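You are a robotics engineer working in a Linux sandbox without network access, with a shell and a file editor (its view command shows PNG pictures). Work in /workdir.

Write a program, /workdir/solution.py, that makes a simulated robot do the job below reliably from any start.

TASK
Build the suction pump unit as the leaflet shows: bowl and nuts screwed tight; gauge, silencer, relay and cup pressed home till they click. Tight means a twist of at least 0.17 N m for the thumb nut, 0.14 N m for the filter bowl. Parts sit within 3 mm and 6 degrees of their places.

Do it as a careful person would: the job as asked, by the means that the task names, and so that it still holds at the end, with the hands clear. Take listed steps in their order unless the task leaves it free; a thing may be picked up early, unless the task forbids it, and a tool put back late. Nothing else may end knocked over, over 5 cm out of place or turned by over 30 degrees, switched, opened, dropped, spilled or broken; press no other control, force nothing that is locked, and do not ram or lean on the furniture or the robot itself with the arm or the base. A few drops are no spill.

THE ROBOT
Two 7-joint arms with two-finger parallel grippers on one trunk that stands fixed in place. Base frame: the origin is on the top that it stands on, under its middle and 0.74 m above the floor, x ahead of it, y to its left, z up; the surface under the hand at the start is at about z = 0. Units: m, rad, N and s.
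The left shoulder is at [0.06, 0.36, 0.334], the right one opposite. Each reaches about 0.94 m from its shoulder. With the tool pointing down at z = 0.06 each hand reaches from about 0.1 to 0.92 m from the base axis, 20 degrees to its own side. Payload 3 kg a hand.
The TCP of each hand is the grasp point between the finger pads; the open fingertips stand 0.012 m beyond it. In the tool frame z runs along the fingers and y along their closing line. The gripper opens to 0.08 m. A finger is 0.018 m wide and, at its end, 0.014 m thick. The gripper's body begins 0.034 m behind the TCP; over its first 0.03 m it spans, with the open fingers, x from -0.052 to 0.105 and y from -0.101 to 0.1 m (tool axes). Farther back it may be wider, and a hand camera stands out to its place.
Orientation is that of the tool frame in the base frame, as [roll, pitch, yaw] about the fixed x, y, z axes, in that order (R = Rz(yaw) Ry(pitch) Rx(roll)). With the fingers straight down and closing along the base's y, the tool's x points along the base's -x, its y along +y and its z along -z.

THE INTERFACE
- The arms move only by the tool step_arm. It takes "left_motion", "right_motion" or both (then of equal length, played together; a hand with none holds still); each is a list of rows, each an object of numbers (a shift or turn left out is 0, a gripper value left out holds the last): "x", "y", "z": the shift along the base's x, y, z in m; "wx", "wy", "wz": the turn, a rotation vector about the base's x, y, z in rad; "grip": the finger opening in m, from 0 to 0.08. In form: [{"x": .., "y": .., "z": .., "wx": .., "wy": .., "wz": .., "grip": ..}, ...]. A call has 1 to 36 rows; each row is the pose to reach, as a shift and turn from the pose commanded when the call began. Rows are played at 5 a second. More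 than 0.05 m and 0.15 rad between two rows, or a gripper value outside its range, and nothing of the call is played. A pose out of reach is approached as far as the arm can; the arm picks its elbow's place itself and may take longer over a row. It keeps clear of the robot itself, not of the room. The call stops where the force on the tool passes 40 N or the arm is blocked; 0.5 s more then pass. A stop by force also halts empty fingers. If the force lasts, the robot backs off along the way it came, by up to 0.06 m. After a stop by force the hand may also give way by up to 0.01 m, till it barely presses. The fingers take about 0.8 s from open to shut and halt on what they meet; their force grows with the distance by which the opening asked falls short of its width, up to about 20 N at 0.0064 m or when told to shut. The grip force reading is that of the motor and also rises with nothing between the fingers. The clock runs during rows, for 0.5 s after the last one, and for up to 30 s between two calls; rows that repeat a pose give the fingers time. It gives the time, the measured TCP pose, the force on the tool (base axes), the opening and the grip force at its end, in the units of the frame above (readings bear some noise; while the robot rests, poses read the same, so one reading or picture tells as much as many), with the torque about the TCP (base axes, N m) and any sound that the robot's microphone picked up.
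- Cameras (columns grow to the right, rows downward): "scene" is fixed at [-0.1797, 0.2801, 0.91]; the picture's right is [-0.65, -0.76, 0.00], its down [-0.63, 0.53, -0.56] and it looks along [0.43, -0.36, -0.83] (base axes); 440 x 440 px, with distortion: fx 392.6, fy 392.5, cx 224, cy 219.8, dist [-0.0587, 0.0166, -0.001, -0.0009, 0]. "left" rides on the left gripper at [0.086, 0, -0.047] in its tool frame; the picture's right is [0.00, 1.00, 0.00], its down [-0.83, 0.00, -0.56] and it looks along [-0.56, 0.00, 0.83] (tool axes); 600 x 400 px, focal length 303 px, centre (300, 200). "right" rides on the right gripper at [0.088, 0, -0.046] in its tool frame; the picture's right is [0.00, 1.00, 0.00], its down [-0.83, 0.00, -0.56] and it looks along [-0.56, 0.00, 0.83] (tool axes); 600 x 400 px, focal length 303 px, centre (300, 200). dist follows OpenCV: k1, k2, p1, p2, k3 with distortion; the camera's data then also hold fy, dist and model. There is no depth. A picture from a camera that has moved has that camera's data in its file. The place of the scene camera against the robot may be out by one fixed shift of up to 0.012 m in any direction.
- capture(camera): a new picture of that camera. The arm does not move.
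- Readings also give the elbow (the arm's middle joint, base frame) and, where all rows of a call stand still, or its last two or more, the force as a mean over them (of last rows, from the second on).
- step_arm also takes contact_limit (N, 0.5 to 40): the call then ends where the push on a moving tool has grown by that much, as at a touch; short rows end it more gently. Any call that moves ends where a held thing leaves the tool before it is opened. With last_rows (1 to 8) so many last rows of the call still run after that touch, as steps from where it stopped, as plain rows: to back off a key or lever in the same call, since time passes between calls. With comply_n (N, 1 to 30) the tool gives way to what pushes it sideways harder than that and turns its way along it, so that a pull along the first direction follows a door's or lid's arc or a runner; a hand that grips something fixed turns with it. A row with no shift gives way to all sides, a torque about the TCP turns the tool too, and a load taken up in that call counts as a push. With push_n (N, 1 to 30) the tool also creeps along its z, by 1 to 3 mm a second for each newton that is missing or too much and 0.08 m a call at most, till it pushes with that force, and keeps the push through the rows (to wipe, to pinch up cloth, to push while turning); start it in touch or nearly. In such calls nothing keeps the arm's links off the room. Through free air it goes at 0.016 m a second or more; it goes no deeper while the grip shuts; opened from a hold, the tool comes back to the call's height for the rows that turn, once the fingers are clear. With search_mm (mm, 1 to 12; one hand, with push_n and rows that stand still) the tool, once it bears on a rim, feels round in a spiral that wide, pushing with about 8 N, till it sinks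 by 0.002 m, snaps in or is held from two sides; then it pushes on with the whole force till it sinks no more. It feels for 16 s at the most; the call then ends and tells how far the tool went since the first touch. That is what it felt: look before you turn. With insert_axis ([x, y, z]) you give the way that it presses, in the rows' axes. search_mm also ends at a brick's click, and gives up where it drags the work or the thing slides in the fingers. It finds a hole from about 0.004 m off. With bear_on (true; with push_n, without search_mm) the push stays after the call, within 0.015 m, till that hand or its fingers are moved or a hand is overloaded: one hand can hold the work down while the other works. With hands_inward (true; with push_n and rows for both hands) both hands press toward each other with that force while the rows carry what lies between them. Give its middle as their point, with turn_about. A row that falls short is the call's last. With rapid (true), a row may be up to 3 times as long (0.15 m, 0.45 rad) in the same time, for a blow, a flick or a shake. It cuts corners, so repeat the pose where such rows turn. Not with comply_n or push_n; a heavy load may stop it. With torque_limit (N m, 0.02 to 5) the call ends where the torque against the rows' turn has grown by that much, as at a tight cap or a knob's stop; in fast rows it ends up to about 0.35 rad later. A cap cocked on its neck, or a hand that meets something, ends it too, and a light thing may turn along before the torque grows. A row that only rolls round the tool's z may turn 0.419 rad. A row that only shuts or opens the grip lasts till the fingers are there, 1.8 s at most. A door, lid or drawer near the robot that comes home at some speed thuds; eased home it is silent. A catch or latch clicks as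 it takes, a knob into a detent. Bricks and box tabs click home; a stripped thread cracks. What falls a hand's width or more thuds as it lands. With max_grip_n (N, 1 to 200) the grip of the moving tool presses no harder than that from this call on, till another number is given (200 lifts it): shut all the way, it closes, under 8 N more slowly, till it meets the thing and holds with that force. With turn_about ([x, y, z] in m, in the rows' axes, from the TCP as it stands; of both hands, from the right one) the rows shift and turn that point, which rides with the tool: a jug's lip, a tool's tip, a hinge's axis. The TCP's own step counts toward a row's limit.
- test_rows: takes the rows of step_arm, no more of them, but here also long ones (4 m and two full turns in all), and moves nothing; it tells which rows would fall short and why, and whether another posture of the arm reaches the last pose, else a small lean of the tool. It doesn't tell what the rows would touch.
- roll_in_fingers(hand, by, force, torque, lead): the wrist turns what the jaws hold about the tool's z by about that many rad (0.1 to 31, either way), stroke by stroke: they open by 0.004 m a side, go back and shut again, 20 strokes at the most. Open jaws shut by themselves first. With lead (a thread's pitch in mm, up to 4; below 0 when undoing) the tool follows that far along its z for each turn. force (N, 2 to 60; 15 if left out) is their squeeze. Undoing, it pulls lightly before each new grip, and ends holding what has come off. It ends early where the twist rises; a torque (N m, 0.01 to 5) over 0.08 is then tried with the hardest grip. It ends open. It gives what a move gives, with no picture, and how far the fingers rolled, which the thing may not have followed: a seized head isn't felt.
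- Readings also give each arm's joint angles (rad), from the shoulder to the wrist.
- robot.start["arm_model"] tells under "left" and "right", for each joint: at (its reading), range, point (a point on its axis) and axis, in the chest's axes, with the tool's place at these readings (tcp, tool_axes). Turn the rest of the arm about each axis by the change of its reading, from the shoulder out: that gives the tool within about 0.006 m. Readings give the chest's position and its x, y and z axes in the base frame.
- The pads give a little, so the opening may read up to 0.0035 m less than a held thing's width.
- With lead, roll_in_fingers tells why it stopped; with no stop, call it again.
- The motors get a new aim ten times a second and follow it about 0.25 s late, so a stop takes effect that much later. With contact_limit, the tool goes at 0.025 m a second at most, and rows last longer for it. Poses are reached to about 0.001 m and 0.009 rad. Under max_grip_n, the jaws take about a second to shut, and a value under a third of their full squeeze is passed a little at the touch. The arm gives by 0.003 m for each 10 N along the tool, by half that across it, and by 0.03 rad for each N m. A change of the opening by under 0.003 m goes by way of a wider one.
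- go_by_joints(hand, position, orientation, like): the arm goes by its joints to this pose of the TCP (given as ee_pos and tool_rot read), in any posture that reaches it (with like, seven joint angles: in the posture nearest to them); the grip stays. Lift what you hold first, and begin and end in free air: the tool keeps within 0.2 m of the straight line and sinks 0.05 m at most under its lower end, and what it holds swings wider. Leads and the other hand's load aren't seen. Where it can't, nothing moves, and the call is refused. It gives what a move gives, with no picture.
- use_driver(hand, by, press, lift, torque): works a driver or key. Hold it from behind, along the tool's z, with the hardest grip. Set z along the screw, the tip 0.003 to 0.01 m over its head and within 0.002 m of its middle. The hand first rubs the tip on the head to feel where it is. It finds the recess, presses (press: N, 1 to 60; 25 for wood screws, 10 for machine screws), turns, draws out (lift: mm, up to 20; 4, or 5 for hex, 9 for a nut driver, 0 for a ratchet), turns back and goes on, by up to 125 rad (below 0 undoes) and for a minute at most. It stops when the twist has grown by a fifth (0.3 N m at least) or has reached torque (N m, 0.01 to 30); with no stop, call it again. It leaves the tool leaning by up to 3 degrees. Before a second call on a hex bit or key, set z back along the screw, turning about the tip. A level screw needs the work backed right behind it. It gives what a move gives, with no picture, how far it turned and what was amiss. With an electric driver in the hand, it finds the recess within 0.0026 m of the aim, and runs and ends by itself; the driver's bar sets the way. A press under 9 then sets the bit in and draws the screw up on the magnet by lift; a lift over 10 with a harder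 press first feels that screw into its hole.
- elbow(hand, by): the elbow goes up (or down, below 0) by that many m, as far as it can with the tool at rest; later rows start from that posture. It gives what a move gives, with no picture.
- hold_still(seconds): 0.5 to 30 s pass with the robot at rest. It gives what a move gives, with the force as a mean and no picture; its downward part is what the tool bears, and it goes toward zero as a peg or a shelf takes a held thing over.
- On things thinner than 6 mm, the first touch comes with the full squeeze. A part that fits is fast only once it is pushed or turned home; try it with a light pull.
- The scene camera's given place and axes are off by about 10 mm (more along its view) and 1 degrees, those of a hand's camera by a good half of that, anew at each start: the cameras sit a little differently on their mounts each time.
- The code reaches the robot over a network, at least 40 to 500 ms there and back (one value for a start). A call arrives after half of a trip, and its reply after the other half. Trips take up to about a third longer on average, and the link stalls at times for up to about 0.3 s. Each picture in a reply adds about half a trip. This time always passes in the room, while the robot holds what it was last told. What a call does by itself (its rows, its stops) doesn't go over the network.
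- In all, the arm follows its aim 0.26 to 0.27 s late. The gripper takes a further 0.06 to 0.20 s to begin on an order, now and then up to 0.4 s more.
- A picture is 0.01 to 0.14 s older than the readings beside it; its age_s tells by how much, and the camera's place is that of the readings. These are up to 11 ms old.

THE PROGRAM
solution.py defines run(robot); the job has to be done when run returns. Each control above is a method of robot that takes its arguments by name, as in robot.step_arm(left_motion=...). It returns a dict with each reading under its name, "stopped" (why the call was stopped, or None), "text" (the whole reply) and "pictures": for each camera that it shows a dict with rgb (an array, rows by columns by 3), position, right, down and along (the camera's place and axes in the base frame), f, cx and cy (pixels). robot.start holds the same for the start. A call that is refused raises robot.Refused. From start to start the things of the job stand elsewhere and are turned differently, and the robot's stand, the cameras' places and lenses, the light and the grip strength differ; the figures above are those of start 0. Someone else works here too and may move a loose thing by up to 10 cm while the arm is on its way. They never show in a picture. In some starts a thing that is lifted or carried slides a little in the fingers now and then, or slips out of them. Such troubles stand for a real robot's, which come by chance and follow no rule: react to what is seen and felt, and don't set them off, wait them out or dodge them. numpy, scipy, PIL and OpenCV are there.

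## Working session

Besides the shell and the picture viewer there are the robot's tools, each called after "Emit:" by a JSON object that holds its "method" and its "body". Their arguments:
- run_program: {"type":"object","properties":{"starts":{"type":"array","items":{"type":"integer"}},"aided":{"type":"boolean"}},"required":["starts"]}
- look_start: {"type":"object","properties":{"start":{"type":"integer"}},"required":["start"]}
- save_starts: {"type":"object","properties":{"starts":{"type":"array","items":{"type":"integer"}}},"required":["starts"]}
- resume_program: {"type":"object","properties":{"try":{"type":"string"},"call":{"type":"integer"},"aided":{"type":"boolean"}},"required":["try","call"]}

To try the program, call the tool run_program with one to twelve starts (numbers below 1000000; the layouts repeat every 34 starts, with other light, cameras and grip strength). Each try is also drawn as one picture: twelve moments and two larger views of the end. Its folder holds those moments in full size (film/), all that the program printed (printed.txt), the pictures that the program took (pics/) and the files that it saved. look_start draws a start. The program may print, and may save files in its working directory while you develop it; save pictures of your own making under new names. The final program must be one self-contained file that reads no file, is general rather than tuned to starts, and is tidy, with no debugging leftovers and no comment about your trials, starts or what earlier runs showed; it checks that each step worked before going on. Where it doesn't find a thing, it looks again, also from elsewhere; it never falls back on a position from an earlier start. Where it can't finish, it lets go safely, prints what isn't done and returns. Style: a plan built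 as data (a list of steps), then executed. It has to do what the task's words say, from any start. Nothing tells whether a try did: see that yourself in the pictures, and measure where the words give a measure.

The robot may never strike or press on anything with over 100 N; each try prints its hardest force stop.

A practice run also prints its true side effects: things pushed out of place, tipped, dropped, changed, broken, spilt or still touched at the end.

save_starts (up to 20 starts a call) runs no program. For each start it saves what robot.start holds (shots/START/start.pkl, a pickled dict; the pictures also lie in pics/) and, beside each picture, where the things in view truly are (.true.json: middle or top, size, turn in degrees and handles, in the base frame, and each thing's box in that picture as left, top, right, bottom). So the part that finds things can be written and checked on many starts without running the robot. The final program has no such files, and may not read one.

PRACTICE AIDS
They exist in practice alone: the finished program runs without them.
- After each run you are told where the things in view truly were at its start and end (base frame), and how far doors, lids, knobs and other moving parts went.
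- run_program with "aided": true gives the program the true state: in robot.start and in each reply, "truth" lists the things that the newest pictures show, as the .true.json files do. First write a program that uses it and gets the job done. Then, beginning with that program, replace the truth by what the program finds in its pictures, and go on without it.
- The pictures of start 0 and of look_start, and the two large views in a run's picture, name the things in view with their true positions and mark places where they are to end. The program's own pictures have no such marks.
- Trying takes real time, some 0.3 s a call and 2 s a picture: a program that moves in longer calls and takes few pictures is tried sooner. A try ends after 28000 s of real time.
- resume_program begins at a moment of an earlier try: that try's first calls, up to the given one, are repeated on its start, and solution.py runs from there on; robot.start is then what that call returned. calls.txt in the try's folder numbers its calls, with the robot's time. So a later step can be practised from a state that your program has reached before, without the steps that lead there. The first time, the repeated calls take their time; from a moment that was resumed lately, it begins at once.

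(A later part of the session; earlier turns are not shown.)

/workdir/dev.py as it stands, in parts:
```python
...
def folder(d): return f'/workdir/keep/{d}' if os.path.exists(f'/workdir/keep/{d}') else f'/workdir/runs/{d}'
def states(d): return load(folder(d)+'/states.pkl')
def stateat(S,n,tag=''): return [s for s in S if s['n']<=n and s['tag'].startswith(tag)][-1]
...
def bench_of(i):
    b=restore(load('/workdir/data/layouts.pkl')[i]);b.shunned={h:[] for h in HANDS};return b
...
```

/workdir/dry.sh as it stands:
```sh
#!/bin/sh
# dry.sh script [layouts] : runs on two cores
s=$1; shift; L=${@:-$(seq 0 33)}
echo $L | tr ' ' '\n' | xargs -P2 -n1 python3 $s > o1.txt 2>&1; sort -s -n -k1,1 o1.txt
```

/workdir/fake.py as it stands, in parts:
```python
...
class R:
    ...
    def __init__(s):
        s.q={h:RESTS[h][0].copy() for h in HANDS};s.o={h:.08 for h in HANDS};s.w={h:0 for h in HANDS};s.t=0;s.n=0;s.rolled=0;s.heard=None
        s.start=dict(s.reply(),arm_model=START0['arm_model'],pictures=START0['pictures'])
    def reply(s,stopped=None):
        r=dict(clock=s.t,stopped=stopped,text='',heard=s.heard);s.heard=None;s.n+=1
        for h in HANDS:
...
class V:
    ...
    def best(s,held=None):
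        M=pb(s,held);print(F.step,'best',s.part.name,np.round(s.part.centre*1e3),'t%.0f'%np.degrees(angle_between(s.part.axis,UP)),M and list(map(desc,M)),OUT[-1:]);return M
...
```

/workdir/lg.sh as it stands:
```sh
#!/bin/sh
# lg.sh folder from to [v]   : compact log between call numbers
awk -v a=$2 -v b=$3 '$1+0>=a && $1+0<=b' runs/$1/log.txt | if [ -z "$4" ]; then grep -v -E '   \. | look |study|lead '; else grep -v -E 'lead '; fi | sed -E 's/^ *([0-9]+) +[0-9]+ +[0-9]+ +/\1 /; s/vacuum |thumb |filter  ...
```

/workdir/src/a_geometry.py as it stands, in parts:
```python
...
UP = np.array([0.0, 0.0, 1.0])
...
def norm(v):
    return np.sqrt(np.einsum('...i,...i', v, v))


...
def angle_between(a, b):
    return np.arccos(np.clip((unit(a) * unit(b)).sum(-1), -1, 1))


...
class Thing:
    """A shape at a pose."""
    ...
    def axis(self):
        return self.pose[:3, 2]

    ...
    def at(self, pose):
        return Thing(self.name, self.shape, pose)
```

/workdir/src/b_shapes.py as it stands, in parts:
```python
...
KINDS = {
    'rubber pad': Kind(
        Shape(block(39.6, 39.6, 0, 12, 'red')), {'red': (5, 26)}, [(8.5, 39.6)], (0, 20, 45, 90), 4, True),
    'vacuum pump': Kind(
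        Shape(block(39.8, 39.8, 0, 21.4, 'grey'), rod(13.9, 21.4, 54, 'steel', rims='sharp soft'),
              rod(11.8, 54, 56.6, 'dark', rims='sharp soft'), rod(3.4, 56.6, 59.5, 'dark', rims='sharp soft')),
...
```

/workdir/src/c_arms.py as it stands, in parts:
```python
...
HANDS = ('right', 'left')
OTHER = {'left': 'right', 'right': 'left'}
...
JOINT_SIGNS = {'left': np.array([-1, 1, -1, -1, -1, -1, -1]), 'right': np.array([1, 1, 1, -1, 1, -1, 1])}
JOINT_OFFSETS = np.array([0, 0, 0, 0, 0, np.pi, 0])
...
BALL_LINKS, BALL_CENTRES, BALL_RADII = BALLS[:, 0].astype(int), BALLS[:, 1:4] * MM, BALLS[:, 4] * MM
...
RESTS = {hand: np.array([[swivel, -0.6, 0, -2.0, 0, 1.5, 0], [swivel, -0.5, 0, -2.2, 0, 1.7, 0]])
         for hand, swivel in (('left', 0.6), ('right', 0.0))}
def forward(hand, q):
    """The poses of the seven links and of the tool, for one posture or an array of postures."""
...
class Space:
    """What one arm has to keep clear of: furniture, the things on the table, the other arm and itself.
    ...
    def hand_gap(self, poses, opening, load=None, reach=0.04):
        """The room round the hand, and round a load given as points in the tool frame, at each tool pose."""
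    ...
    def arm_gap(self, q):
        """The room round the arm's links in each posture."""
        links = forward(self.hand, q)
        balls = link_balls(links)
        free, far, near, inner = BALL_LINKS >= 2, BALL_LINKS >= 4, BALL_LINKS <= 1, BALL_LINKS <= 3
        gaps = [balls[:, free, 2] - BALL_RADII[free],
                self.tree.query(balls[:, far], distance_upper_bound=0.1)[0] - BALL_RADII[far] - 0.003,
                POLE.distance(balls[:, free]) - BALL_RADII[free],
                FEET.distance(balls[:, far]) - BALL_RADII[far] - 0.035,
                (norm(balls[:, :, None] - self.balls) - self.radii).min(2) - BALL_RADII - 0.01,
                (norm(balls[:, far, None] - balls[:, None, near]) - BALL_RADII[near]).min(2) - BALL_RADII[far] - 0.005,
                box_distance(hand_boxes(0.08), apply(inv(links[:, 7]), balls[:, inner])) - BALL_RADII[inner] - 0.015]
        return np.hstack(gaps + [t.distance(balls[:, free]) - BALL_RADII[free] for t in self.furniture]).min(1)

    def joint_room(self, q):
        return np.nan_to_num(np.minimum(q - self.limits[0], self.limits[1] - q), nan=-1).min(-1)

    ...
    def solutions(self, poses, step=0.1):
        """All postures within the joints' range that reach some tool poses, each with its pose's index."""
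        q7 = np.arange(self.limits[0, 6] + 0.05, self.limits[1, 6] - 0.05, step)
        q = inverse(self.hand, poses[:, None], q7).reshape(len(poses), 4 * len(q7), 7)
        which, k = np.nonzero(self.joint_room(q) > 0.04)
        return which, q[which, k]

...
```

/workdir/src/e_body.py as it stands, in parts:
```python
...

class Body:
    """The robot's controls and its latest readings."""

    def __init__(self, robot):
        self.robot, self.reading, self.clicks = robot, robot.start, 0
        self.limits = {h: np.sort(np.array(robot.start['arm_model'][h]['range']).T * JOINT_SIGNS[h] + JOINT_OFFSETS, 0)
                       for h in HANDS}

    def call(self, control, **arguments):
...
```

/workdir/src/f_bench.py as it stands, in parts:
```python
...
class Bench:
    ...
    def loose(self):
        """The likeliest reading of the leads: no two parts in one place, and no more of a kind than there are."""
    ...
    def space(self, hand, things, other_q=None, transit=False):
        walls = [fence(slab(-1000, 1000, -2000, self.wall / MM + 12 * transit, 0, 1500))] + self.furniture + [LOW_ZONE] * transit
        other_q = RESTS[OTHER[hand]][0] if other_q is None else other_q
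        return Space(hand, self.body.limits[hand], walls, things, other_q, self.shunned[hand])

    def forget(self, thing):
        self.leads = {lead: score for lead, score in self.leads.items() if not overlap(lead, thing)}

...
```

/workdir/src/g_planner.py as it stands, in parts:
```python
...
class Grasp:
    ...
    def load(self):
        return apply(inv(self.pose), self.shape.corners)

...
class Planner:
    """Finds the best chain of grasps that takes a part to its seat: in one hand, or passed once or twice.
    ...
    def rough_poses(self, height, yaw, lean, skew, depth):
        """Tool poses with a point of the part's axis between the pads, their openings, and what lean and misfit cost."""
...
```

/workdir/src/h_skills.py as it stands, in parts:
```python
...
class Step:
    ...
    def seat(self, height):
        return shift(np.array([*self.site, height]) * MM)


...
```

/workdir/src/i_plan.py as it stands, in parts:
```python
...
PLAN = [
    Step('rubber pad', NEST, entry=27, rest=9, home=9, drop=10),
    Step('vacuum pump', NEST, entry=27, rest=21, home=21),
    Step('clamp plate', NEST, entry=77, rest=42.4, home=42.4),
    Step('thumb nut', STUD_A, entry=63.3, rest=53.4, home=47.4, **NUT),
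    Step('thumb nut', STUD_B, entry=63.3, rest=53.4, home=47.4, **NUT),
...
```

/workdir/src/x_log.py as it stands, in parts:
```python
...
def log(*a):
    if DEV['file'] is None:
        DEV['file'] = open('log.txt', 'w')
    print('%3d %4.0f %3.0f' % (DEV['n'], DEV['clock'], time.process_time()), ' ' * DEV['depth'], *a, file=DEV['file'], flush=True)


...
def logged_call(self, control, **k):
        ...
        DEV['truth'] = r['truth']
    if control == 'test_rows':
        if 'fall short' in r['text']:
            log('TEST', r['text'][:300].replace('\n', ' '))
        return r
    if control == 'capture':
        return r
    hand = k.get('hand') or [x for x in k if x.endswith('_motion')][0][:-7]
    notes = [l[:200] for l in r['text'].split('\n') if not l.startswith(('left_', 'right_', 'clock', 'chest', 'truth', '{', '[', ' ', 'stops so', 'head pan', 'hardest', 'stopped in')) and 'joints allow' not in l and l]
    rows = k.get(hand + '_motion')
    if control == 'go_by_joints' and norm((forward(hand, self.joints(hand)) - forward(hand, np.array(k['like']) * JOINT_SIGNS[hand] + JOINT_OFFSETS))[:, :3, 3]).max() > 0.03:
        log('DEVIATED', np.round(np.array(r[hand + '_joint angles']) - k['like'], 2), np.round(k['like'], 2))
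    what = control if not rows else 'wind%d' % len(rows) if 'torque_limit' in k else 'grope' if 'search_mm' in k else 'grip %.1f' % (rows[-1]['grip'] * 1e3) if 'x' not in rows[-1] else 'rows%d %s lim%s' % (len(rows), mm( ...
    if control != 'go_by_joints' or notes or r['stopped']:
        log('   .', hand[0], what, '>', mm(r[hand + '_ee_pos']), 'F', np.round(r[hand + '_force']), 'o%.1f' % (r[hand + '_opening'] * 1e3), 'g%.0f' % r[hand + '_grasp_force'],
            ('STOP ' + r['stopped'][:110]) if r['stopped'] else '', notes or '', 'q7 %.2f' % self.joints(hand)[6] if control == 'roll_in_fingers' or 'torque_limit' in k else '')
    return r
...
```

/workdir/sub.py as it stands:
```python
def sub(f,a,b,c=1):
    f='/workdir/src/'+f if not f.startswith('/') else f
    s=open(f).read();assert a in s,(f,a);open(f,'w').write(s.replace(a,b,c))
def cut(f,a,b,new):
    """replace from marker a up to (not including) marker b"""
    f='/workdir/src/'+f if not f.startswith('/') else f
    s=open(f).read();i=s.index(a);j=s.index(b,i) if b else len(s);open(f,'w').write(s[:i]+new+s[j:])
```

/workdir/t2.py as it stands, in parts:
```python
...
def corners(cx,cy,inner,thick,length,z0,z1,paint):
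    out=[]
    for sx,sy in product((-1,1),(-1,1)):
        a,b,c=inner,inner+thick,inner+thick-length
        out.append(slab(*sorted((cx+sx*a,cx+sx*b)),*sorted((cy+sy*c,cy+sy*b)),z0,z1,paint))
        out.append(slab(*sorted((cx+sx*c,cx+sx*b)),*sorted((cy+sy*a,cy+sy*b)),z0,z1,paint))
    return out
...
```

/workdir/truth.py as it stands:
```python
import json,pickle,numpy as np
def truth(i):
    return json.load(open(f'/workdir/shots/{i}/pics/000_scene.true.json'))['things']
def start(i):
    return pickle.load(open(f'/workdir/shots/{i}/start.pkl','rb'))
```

View /workdir/keep/027_start175/film.png

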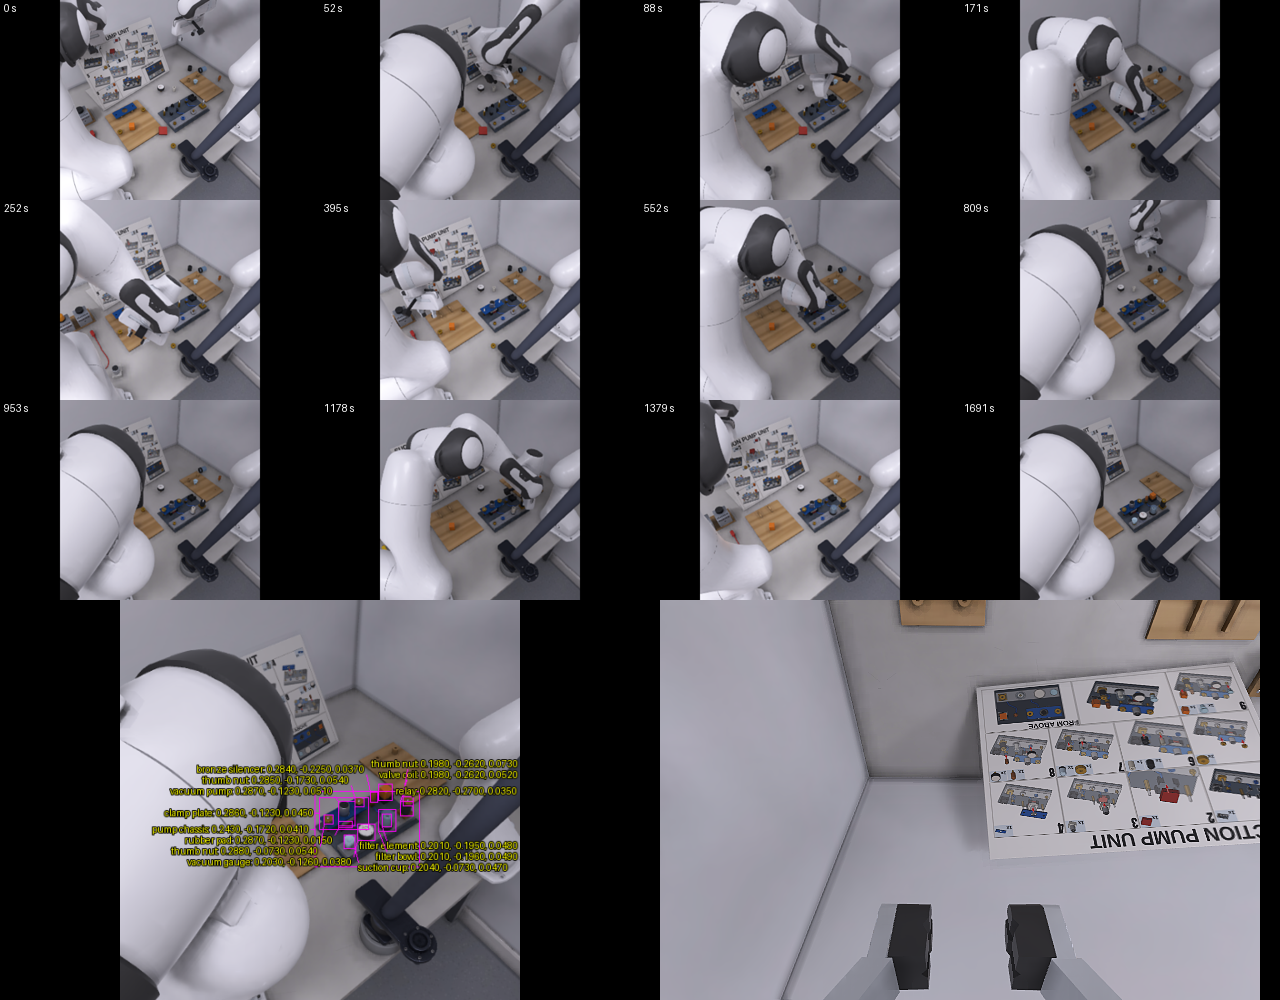

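```bash
cd /workdir && grep -h -o -i -E "heard[^]]{0,40}|crack|leant[^']{0,60}" keep/027_*/log.txt | sed -E "s/['\"].*//" | sort | uniq -c | sort -rn | head; grep -E 'wind|SITS|carry_out' keep/027_start175/log.txt | grep -E 'STOP|SITS|carry' | sed -E 's/^ *([0-9]+) +[0-9]+ +[0-9]+ +/\1 /; s/<chassis.*//; s/stopped in //; s/\(left hand\): |\(right hand\): //' | cut -c1-150 | sed -n 7,32p
```

```text
     31 heard: snap
      2 heard: thud
      1 leant on something, up to 12 N
      1 leant on something, up to 116 N
      1 heard: pop
165 carry_out thumb nut
198 SITS at 53.9 <thumb nut [288 -74 60] t0 y29 err[-0.3 0.7 0.4]> 
230 . l wind11 > [288.4 -75.3 61.7] F [ 1. -2. -1.] o22.0 g17 STOP row 4 the torque grew by the amount asked; the commanded pose is now the measured o
233 . l wind26 > [288.4 -73.6 62.5] F [ 1.  1. -0.] o22.6 g25 STOP row 5 the torque grew by the amount asked; the commanded pose is now the measured o
236 . l wind26 > [288.6 -73.8 62.1] F [ 1.  1. -1.] o22.0 g25 STOP row 4 the torque grew by the amount asked; the commanded pose is now the measured o
244 SITS at 48.3 <thumb nut [288 -74 55] t0 y29 err[0.2 -1.4 0.8]> 
244 carry_out thumb nut
274 SITS at 54.3 <thumb nut [285 -173 61] t0 y-91 err[-0.9 -0.1 0.8]> 
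306 . l wind11 > [286.3 -173.3 62.9] F [-2. -3. -0.] o22.0 g17 STOP row 6 the torque grew by the amount asked; the commanded pose is now the measured 
309 . l wind26 > [287.1 -171.4 61.8] F [2. 1. 1.] o21.7 g26 STOP row 14 the torque grew by the amount asked; the commanded pose is now the measured on
312 . l wind26 > [286.5 -171.6 62.0] F [0. 1. 1.] o23.4 g26 STOP row 3 the torque grew by the amount asked; the commanded pose is now the measured one
320 SITS at 47.8 <thumb nut [287 -172 54] t0 y-90 err[0.3 -0.2 0.3]> 
320 carry_out valve coil
352 SITS at 36.6 <valve coil [202 -263 52] t0 y29 err[0.3 0.0 -0.4]> 
352 carry_out filter element
382 SITS at 32.8 <filter element [203 -195 48] t0 y-120 err[-0.5 -0.2 -0.2]> 
382 carry_out thumb nut
416 SITS at 74.0 <thumb nut [202 -263 80] t0 y-151 err[0.4 0.2 1.5]> 
466 . l wind9 > [201.5 -263.1 80.8] F [-0.  1.  0.] o22.1 g17 STOP row 4 the torque grew by the amount asked; the commanded pose is now the measured o
469 . l wind26 > [203.0 -262.7 81.6] F [0. 1. 1.] o21.8 g24 STOP row 14 the torque grew by the amount asked; the commanded pose is now the measured on
472 . l wind26 > [201.2 -262.4 81.1] F [ 1. -1. -0.] o23.2 g25 STOP row 4 the torque grew by the amount asked; the commanded pose is now the measured 
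480 SITS at 67.5 <thumb nut [201 -265 74] t0 y-150 err[1.5 -0.8 1.0]> 
480 carry_out filter bowl
524 SITS at 31.3 <filter bowl [201 -196 55] t0 y-136 err[-0.1 0.9 0.1]> 
539 . l wind15 > [200.7 -195.7 59.0] F [-2.  0. -0.] o35.5 g24 STOP row 5 the torque grew by the amount asked; the commanded pose is now the measured 
542 . l wind26 > [200.1 -196.1 59.1] F [0. 2. 1.] o34.2 g13 STOP row 14 the torque grew by the amount asked; the commanded pose is now the measured on
```

```bash
cd /workdir && grep -n -E "leant|heard: pop|thud" keep/027_*/log.txt keep/025_*/log.txt | cut -c1-330; f=$(grep -l "116 N" keep/027_*/log.txt); n=$(grep "116 N" $f | awk '{print $1}'); W=200 ./lg.sh $(basename $(dirname $f)) $((n-6)) $((n+3)) v | tail -22; grep -E "^ *($((n-2))|$((n-1))|$n|$((n+1)))\b" $(dirname $f)/calls.txt | cut -c1-330
```

```text
keep/027_start173/log.txt:633:679 1451 105       . r grip 34.6 > [281.0 -257.7 58.2] F [ 1. -0.  0.] o34.3 g0  ['heard: pop'] 
keep/027_start177/log.txt:488:475 1094  86       . l go_by_joints > [385.5 -131.7 142.8] F [ 0. -0.  0.] o0.0 g18  ['heard: thud'] 
keep/027_start184/log.txt:650:671 1479 103        . r go_by_joints > [472.8 -231.1 129.0] F [ 0. -0.  0.] o0.0 g25 STOP stopped (right hand): the held thing left the tool; the commanded pose is now the measured one ['heard: thud', 'stopped (right hand): the held thing left the tool; the commanded pose is now the measured one'] 
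keep/027_start188/log.txt:18: 42   72   4       . r go_by_joints > [-1.2 -446.7 729.8] F [0. 0. 0.] o80.1 g0 STOP stopped (right hand): the arm was blocked; the commanded pose is now the measured one ['the right wrist leant on something, up to 116 N', 'stopped (right hand): the arm was blocked; the commanded pose is now the meas
keep/027_start188/log.txt:21: 43   74   4       . r go_by_joints > [68.2 -344.8 708.7] F [-1.  1. -0.] o80.1 g0  ['the right wrist leant on something, up to 12 N'] 
37 look [-0.02  -0.546  0.02 ] 0.34 0 = view#37
39 look [-0.02  -0.246  0.02 ] 0.34 0 = view#39
39 find_chassis (view#15, view#18, view#21, view#25)
41 DEVIATED [-0.63  0.16  0.19  0.04  0.02 -0.14 -0.55] [-2.09 -1.06 -0.4   1.98 -0.28  2.47 -1.28]
42 DEVIATED [-0.01  0.55 -0.27  0.33 -0.24  0.3   0.11] [-2.37 -1.44  0.59  1.39 -0.24  2.07 -1.64]
42 . r go_by_joints > [-1.2 -446.7 729.8] F [0. 0. 0.] o80.1 g0 STOP stopped (right hand): the arm was blocked
42 !! travel right ([ 0.08  -0.185  0.353 -2.731  0.594  2.202  1.602], [ 0.243 -0.09   0.315 -2.617  0.358  2.107  1.402], [ 0.444 -0.16  -0.028 -2.695  0.164  2.074 -0.798], [-0.549 -0.279  0.993 -2
42 look [ 0.28  -0.178  0.021] 0.24 0.58 (right) = None
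43 . r go_by_joints > [68.2 -344.8 708.7] F [-1.  1. -0.] o80.1 g0  ['the right wrist leant on something, up to 12 N'] 
40 68.0 s go_by_joints
41 70.1 s go_by_joints
42 72.2 s go_by_joints
43 73.8 s go_by_joints
```

```bash
cd /workdir && cat > t91.py <<'EOF'
from dev import *
b=bench_of(9);n=0
for f in sorted(glob.glob('keep/027_*/log.txt'))+sorted(glob.glob('runs/029_*/log.txt')):
    L=open(f).read().split('\n');calls=open(f.replace('log.txt','calls.txt')).read()
    n+=calls.count('go_by_joints')
    for l in L:
        if 'DEVIATED' in l:
            a=[np.array(x.split(),float) for x in re.findall(r'\[([^\]]*)\]',l)];k=int(l.split()[0])
            S=load(f.replace('log.txt','states.pkl'))
            hand=None
            out=[]
            for h in HANDS:
                q=a[1]*JOINT_SIGNS[h]+JOINT_OFFSETS;g=(a[0]+a[1])*JOINT_SIGNS[h]+JOINT_OFFSETS
                out.append((h,q,g))
            h,q,g=out[0];sp=Space(h,b.body.limits[h],[],[],RESTS[OTHER[h]][0])
            print(f[14:17],k,'like',q.round(2),'dev',(g-q).round(2),'links%.0f'%(1e3*norm((forward(h,q)-forward(h,g))[:,:3,3]).max()),'tool%.0f'%(1e3*norm((forward(h,q)-forward(h,g))[7,:3,3])),'room%.2f'%sp.joint_room(q))
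print(n,b.body.limits['right'])
EOF
python3 t91.py | cut -c1-170
```

```text
170 58 like [ 1.27 -1.56  0.93 -2.71  0.49  1.74 -0.14] dev [ 0.09  0.11 -0.03 -0.01 -0.1   0.06  0.11] links47 tool2 room0.17
170 61 like [ 1.51 -1.48  0.77 -2.49  0.18  1.65 -0.54] dev [ 0.28  0.25 -0.07  0.   -0.26  0.02  0.29] links117 tool2 room0.25
170 69 like [ 1.85 -1.38 -0.35 -2.74  0.51  3.04 -0.09] dev [ 0.02  0.28 -0.27  0.49 -2.98  0.54 -3.46] links174 tool2 room0.30
170 73 like [ 2.14 -1.6   0.54 -2.97 -0.69  1.94 -1.32] dev [ 0.13  0.08 -0.06  0.02 -0.12 -0.1   0.1 ] links53 tool2 room0.07
170 78 like [ 1.66 -1.47  0.43 -1.93  0.48  1.46 -0.32] dev [-2.94  0.7  -0.81  0.15 -1.81 -0.97  1.57] links566 tool4 room0.26
171 398 like [-1.61 -1.29  1.73 -2.78  0.8   1.3  -1.12] dev [-0.01  0.09 -0.01 -0.01 -0.03  0.06  0.05] links30 tool1 room0.26
173 32 like [ 0.19 -1.22  0.55 -2.5  -0.61  2.07 -0.09] dev [ 0.3   0.16 -0.11  0.03 -0.25 -0.19  0.19] links99 tool3 room0.51
173 33 like [ 1.61 -1.4   0.67 -2.59 -0.42  1.84 -0.12] dev [ 0.89  0.48 -0.37  0.09 -0.54 -0.56  0.55] links284 tool1 room0.33
173 38 like [ 0.21 -1.29 -0.53 -2.43  0.05  1.96 -0.45] dev [-0.31  0.16  0.1   0.02  0.3  -0.06 -0.26] links104 tool3 room0.44
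177 108 like [-0.17 -1.37  0.34 -2.68 -0.35  1.6   0.59] dev [ 0.42  0.12 -0.17  0.03 -0.23 -0.18  0.3 ] links137 tool3 room0.36
177 360 like [ 0.57 -0.11 -0.68 -2.3  -0.24  1.96 -0.35] dev [ 0.46  0.62 -0.64 -0.27  0.59 -0.13 -0.27] links245 tool245 room0.74
177 476 like [ 1.12  0.59  0.04 -1.73 -0.04  2.31  0.54] dev [-0.18 -0.2   0.01 -0.35 -0.01  0.14 -0.17] links134 tool134 room1.14
177 732 like [-0.08 -0.98 -0.53 -1.06  0.09  1.67 -0.75] dev [-0.5   0.36 -0.41  0.06  0.83 -0.22 -0.3 ] links157 tool6 room0.75
180 523 like [ 0.46 -0.98 -0.7  -2.35  0.24  2.07 -0.38] dev [-0.19  0.12  0.1   0.01  0.19 -0.06 -0.15] links61 tool3 room0.69
180 742 like [-0.22 -0.97 -0.48 -1.52 -0.39  1.41 -0.66] dev [-0.42  0.18 -0.02 -0.01  0.36  0.06 -0.26] links116 tool2 room0.76
181 314 like [-1.54 -1.49  1.52 -2.99  1.16  1.3   0.2 ] dev [ 0.01  0.1  -0.03 -0.01 -0.03  0.08  0.03] links34 tool2 room0.05
184 519 like [-0.4  -0.97 -0.19 -2.32  0.15  1.98 -0.26] dev [-0.42  0.04  0.2   0.02  0.32 -0.1  -0.26] links108 tool3 room0.72
188 33 like [-1.41 -1.25  0.54 -1.95 -0.76  1.19 -0.58] dev [ 0.42  0.25  0.04  0.05 -0.23 -0.31  0.24] links142 tool2 room0.48
188 41 like [-2.09 -1.06 -0.4  -1.98 -0.28  0.67 -1.28] dev [-0.63  0.16  0.19 -0.04  0.02  0.14 -0.55] links170 tool1 room0.65
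188 42 like [-2.37 -1.44  0.59 -1.39 -0.24  1.07 -1.64] dev [-0.01  0.55 -0.27 -0.33 -0.24 -0.3   0.11] links513 tool354 room0.29
188 483 like [ 0.09  0.04  0.29 -1.88 -0.25  1.88 -1.16] dev [ 0.23  0.17  0.1  -0.03  0.    0.28 -0.49] links229 tool229 room1.16
189 841 like [ 0.08  0.14 -0.31 -2.05  0.18  1.22 -2.52] dev [-0.07 -0.04  0.48  0.15 -0.27 -0.04 -0.26] links223 tool119 room0.99
3548 [[-2.862 -1.728 -2.862 -3.037 -2.862  0.017 -3.648]
 [ 2.862  1.728  2.862 -0.105  2.862  3.718  2.077]]
```

```bash
cd /workdir && grep -E "^ *841 " keep/027_start189/log.txt | cut -c1-260 | head -4; sort -n o1.txt | cut -c1-150
```

```text
841 2062 101    DEVIATED [-0.07 -0.04  0.48 -0.15 -0.27  0.04 -0.26] [ 0.08  0.14 -0.31  2.05  0.18  1.92 -2.52]
841 2062 101       . r go_by_joints > [464.6 -305.8 351.4] F [-0. -1.  0.] o34.9 g0 STOP stopped (left hand): the arm was blocked (arm near the other arm); the commanded pose is now the measured one ['stopped (left hand): the arm was blocked (arm near the othe
841 2062 101    !! travel right ([-0.361  0.463  0.804 -2.068 -0.308  1.454 -2.998], [-0.727  0.364  0.531 -2.14   0.036  1.515 -2.398], [ 0.076  0.332 -0.297 -2.134  0.213  1.485 -2.598], [ 0.281  0.332  0.123 -2.08  -0.125  1.508 -3.198]) stopped (left hand)
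841 2062 101    look [ 0.281 -0.313  0.121] 0.21 1 (right) array = None
0 cpu63 sim1348 calls422 routes116/4(5s) room0 !!0:left arm found no wa room0 room9 !!9:hands have no room a room9 !!9:hands have no room a room9 !!9:
1 cpu38 sim693 calls206 routes60/2(2s) room5 !!5:hands have no room a room5 !!5:hands have no room a room5 !!5:hands have no room a FAILED
2 cpu33 sim1638 calls522 routes149/0(2s) room5
```

```bash
cd /workdir && pkill -f dry.sh; pkill xargs; pkill -f fake.py; cat > e1.py <<'EOF'
from sub import *
sub('c_arms.py','.min(2) - BALL_RADII - 0.01,','.min(2) - BALL_RADII - 0.02,')
sub('e_body.py','''                       for h in HANDS}
''','''                       for h in HANDS}
        for lower, _ in self.limits.values():
            lower[1] = max(lower[1], FARTHEST_BACK)
''')
sub('e_body.py','''class Body:''','''# With the upper arm leant farther back than this, the robot picks postures of its own, whose ways cannot be checked.
FARTHEST_BACK = -0.97


class Body:''')
EOF
python3 e1.py; grep -n "limits" dev.py; cat > t92.py <<'EOF'
from dev import *
i,k=map(int,sys.argv[1].split(':'));b=bench_of(i)
for s in PLAN[:k]:
    b.forget([t for t in b.loose() if t.name==s.part][0]);b.fitted.append(Thing(s.part,KINDS[s.part].shape,s.seat(s.home)))
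part=[t for t in b.loose() if t.name==PLAN[k].part][0];P=Planner(b,part);rng=np.random.default_rng(0)
print(sys.argv[1],part.name,(part.centre*1e3).round(),'tilt%.0f'%np.degrees(angle_between(part.axis,UP)),'axis',part.axis.round(2),'wall%.3f'%b.wall,'near',[(t.name,(t.centre*1e3).round().tolist()) for t in P.others if norm(t.centre-part.centre)<.17])
H=part.shape.corners[:,2].max();N=30000
tr=rng.uniform((.15*H,-np.pi,-1.4,-.5,.002),(.85*H,np.pi,1.4,.5,.0095),(N,5))
tools,op,costs=map(np.concatenate,zip(*[P.rough_poses(*c.T) for c in np.array_split(tr,10)]));gaps=np.full(N,-1.);sp=P.space('right','lying')
for o in np.unique(op[op<.081]):
    l=np.flatnonzero(op==o);gaps[l]=sp.hand_gap(tools[l],o,reach=.008)
print(' hand gap >',[(g,(gaps>g*1e-3).sum(),(costs[gaps>g*1e-3]<9).sum()) for g in(-3,-1,.8,3)])
l=np.flatnonzero(gaps>-.001)
for h in HANDS:
    sp=P.space(h,'lying');w,q=sp.solutions(tools[l]);ag=sp.arm_gap(q) if len(q) else np.zeros(0);best=np.full(len(l),-1.);np.maximum.at(best,w,ag)
    print(' ',h,'ik',(best>-1).sum(),[(g,(best>g*1e-3).sum()) for g in(-10,0,6,12,20)])
    for j in np.argsort(-np.minimum(best-.012,gaps[l]-.0008)*(best>-1)+(best==-1)+1e-4*costs[l])[:3]:
        if best[j]>-1: print('    gap%.1f arm%.0f cost%.1f o%.0f'%(gaps[l[j]]*1e3,best[j]*1e3,costs[l[j]],op[l[j]]*1e3),tr[l[j]].round(3),q[w==j][ag[w==j].argmax()].round(2))
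EOF
echo 0:9 1:5 6:5 20:9 14:12 0:0 | tr ' ' '\n' | xargs -P2 -I{} sh -c 'python3 t92.py {} > o_{}.txt 2>&1'; cat o_*.txt | sed 's/np.int64//g' | cut -c1-260; rm o_*.txt
```

```text
0:0 rubber pad [ 21. 151.   6.] tilt0 axis [0. 0. 1.] wall-0.539 near [('vacuum pump', [106.0, 160.0, 30.0])]
 hand gap > [(-3, (752), (752)), (-1, (319), (319)), (0.8, (136), (136)), (3, (33), (33))]
  right ik 319 [(-10, (250)), (0, (174)), (6, (109)), (12, (48)), (20, (17))]
    gap3.2 arm29 cost2.6 o52 [ 0.01  -2.087  0.238 -0.094  0.009] [ 1.23  0.8   0.66 -2.03  1.82  3.67  1.8 ]
    gap4.0 arm14 cost2.4 o52 [0.008 1.046 0.043 0.014 0.009] [ 0.47  1.11  1.09 -2.18 -1.35  2.21  1.4 ]
    gap2.6 arm15 cost2.6 o60 [ 0.01  -2.319 -0.177 -0.079  0.009] [ 0.49  1.03  1.02 -2.19 -1.1   2.37 -1.7 ]
  left ik 319 [(-10, (281)), (0, (240)), (6, (193)), (12, (138)), (20, (98))]
    gap5.6 arm24 cost3.5 o64 [ 0.01   0.667 -0.265  0.006  0.009] [ 0.08  1.2  -1.21 -2.96  1.75  1.76  2.77]
    gap5.6 arm20 cost4.1 o64 [ 0.009  0.607 -0.017  0.004  0.009] [-2.32  0.3   0.17 -2.88 -2.04  3.09 -0.73]
    gap5.7 arm16 cost2.2 o52 [ 0.01   1.043  0.252 -0.014  0.009] [-2.54  0.26  0.54 -2.92 -2.65  2.85 -0.43]
0:9 bronze silencer [ 167. -449.    7.] tilt89 axis [0.84 0.54 0.01] wall-0.539 near [('board', [285.0, -345.0, 14.0])]
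 hand gap > [(-3, (7), (7)), (-1, (1), (1)), (0.8, (1), (1)), (3, (0), (0))]
  right ik 1 [(-10, (0)), (0, (0)), (6, (0)), (12, (0)), (20, (0))]
    gap0.9 arm-90 cost4.1 o48 [ 0.03  -1.423  0.591 -0.047  0.009] [ 0.57  0.53 -1.05 -2.98  1.24  2.2  -0.4 ]
  left ik 0 [(-10, (0)), (0, (0)), (6, (0)), (12, (0)), (20, (0))]
14:12 relay [ 189. -297.   16.] tilt0 axis [0. 0. 1.] wall-0.690 near [('chassis', [310.0, -270.0, 41.0]), ('thumb nut', [352.0, -270.0, 54.0]), ('valve coil', [268.0, -362.0, 52.0]), ('filter element', [268.0, -294.0, 48.0]), ('thumb nut', [268.0, -362.0, 73.
 hand gap > [(-3, (8), (8)), (-1, (1), (1)), (0.8, (0), (0)), (3, (0), (0))]
  right ik 1 [(-10, (1)), (0, (1)), (6, (1)), (12, (1)), (20, (1))]
    gap-0.2 arm35 cost7.4 o52 [ 0.019 -0.238  0.205 -0.428  0.009] [ 1.36  0.71 -0.81 -2.68 -2.43  3.67 -3.1 ]
  left ik 1 [(-10, (1)), (0, (1)), (6, (1)), (12, (1)), (20, (1))]
    gap-0.2 arm35 cost7.4 o52 [ 0.019 -0.238  0.205 -0.428  0.009] [ 2.44 -0.93  2.52 -1.91  0.27  2.93 -1.13]
1:5 valve coil [ 140. -435.   15.] tilt0 axis [ 0. -0.  1.] wall-0.589 near [('filter bowl', [253.0, -351.0, 33.0])]
 hand gap > [(-3, (92), (92)), (-1, (51), (51)), (0.8, (27), (27)), (3, (5), (5))]
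  right ik 51 [(-10, (1)), (0, (1)), (6, (0)), (12, (0)), (20, (0))]
    gap1.0 arm5 cost4.6 o44 [ 0.021 -0.947  0.944 -0.375  0.009] [ 1.26  1.52 -1.04 -2.75  1.2   1.28 -0.8 ]
    gap3.4 arm-13 cost4.2 o40 [ 0.025 -0.972  1.023 -0.352  0.008] [ 1.26  1.68 -1.03 -2.69  1.2   1.09 -0.9 ]
    gap3.2 arm-18 cost4.5 o40 [ 0.016 -0.6    1.028  0.003  0.009] [ 1.1   1.42 -1.03 -2.72  1.14  1.35 -1.  ]
  left ik 0 [(-10, (0)), (0, (0)), (6, (0)), (12, (0)), (20, (0))]
20:9 bronze silencer [ 162. -450.    8.] tilt88 axis [ 0.63 -0.77  0.03] wall-0.540 near [('board', [285.0, -345.0, 14.0]), ('vacuum gauge', [206.0, -458.0, 20.0])]
 hand gap > [(-3, (0), (0)), (-1, (0), (0)), (0.8, (0), (0)), (3, (0), (0))]
  right ik 0 [(-10, (0)), (0, (0)), (6, (0)), (12, (0)), (20, (0))]
  left ik 0 [(-10, (0)), (0, (0)), (6, (0)), (12, (0)), (20, (0))]
6:5 valve coil [  99. -482.   13.] tilt90 axis [0.72 0.69 0.  ] wall-0.589 near [('board', [243.0, -402.0, 14.0])]
 hand gap > [(-3, (86), (86)), (-1, (38), (38)), (0.8, (14), (14)), (3, (4), (4))]
  right ik 38 [(-10, (0)), (0, (0)), (6, (0)), (12, (0)), (20, (0))]
    gap-0.7 arm-94 cost5.8 o60 [ 0.005 -1.889  0.589 -0.219  0.009] [ 0.52  1.25 -1.15 -2.93  1.44  1.55 -0.5 ]
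    gap-0.5 arm-95 cost6.0 o52 [ 0.018 -1.879  0.64  -0.216  0.009] [ 0.52  1.24 -1.14 -2.92  1.42  1.52 -0.5 ]
    gap-0.7 arm-103 cost5.5 o56 [ 0.019 -1.547  0.742 -0.236  0.007] [ 0.68  1.43 -1.1  -2.84  1.36  1.38 -0.7 ]
  left ik 0 [(-10, (0)), (0, (0)), (6, (0)), (12, (0)), (20, (0))]
```

```bash
cd /workdir; ls; wc -l src/*.py; nproc
```

```text
c0.pkl
c1.pkl
data
dev.py
dry.out
dry.sh
e1.py
fake.py
keep
kin0.py
lg.sh
lib0.py
log.txt
mk.sh
o1.txt
o2.txt
pics
plot.py
prof
runs
shots
solution.py
src
src_old1
src_old2
src_old3
src_old4
start0
sub.py
t1.py
t10.py
t11.py
t12.py
t13.py
t14.py
t15.py
t16.py
t17.py
t18.py
t19.py
t2.py
t20.py
t21.py
t22.py
t23.py
t24.py
t25.py
t26.py
t27.py
t28.py
t29.py
t3.py
t30.py
t31.py
t32.py
t33.py
t34.py
t35.py
t36.py
t37.py
t38.py
t39.py
t4.py
t40.py
t41.py
t42.py
t43.py
t44.py
t45.py
t46.py
t47.py
t48.py
t49.py
t5.py
t50.py
t51.py
t52.py
t53.py
t54.py
t55.py
t56.py
t57.py
t58.py
t59.py
t6.py
t60.py
t61.py
t62.py
t7.py
t70.py
t71.py
t72.py
t73.py
t74.py
t75.py
t76.py
t77.py
t78.py
t8.py
t80.py
t81.py
t82.py
t83.py
t84.py
t85.py
t86.py
t87.py
t88.py
t89.py
t9.py
t90.py
t91.py
t92.py
truth.py
viz.py
   286 src/a_geometry.py
   118 src/b_shapes.py
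   313 src/c_arms.py
   185 src/d1_edges.py
   130 src/d2_colour.py
   129 src/d3_find.py
    96 src/d4_room.py
    88 src/e_body.py
    54 src/exp0.py
   366 src/f_bench.py
   336 src/g_planner.py
   394 src/h_skills.py
    35 src/i_plan.py
    73 src/kin.py
    94 src/x_collect.py
    18 src/x_exam.py
   130 src/x_exp1.py
    55 src/x_exp2.py
    36 src/x_exp3.py
    44 src/x_exp4.py
    25 src/x_exp5.py
    24 src/x_exp6.py
   203 src/x_exp7.py
    29 src/x_exp8.py
    28 src/x_exp9.py
   192 src/x_log.py
    66 src/x_survey0.py
  3547 total
2
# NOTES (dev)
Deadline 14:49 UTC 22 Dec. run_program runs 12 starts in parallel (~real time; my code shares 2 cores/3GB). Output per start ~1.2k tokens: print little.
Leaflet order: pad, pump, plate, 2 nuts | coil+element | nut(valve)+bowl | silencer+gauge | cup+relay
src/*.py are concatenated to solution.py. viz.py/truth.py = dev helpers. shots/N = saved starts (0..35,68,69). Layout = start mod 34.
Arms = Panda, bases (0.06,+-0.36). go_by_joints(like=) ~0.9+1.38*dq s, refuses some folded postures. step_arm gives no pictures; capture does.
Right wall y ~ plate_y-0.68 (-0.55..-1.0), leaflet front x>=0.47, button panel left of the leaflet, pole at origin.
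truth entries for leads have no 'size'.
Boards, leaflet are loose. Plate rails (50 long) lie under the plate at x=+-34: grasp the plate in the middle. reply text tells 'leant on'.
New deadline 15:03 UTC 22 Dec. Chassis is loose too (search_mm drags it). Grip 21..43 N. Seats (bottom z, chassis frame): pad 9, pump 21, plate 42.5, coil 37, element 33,
valve nut touch 72.5 -> tight 66.5 (37 rad), bowl touch 31 -> 25 (19 rad), silencer 15 ('heard: snap', low force). search_mm=4 slid silencer off fitting. push_n=28 slides fingers.
```

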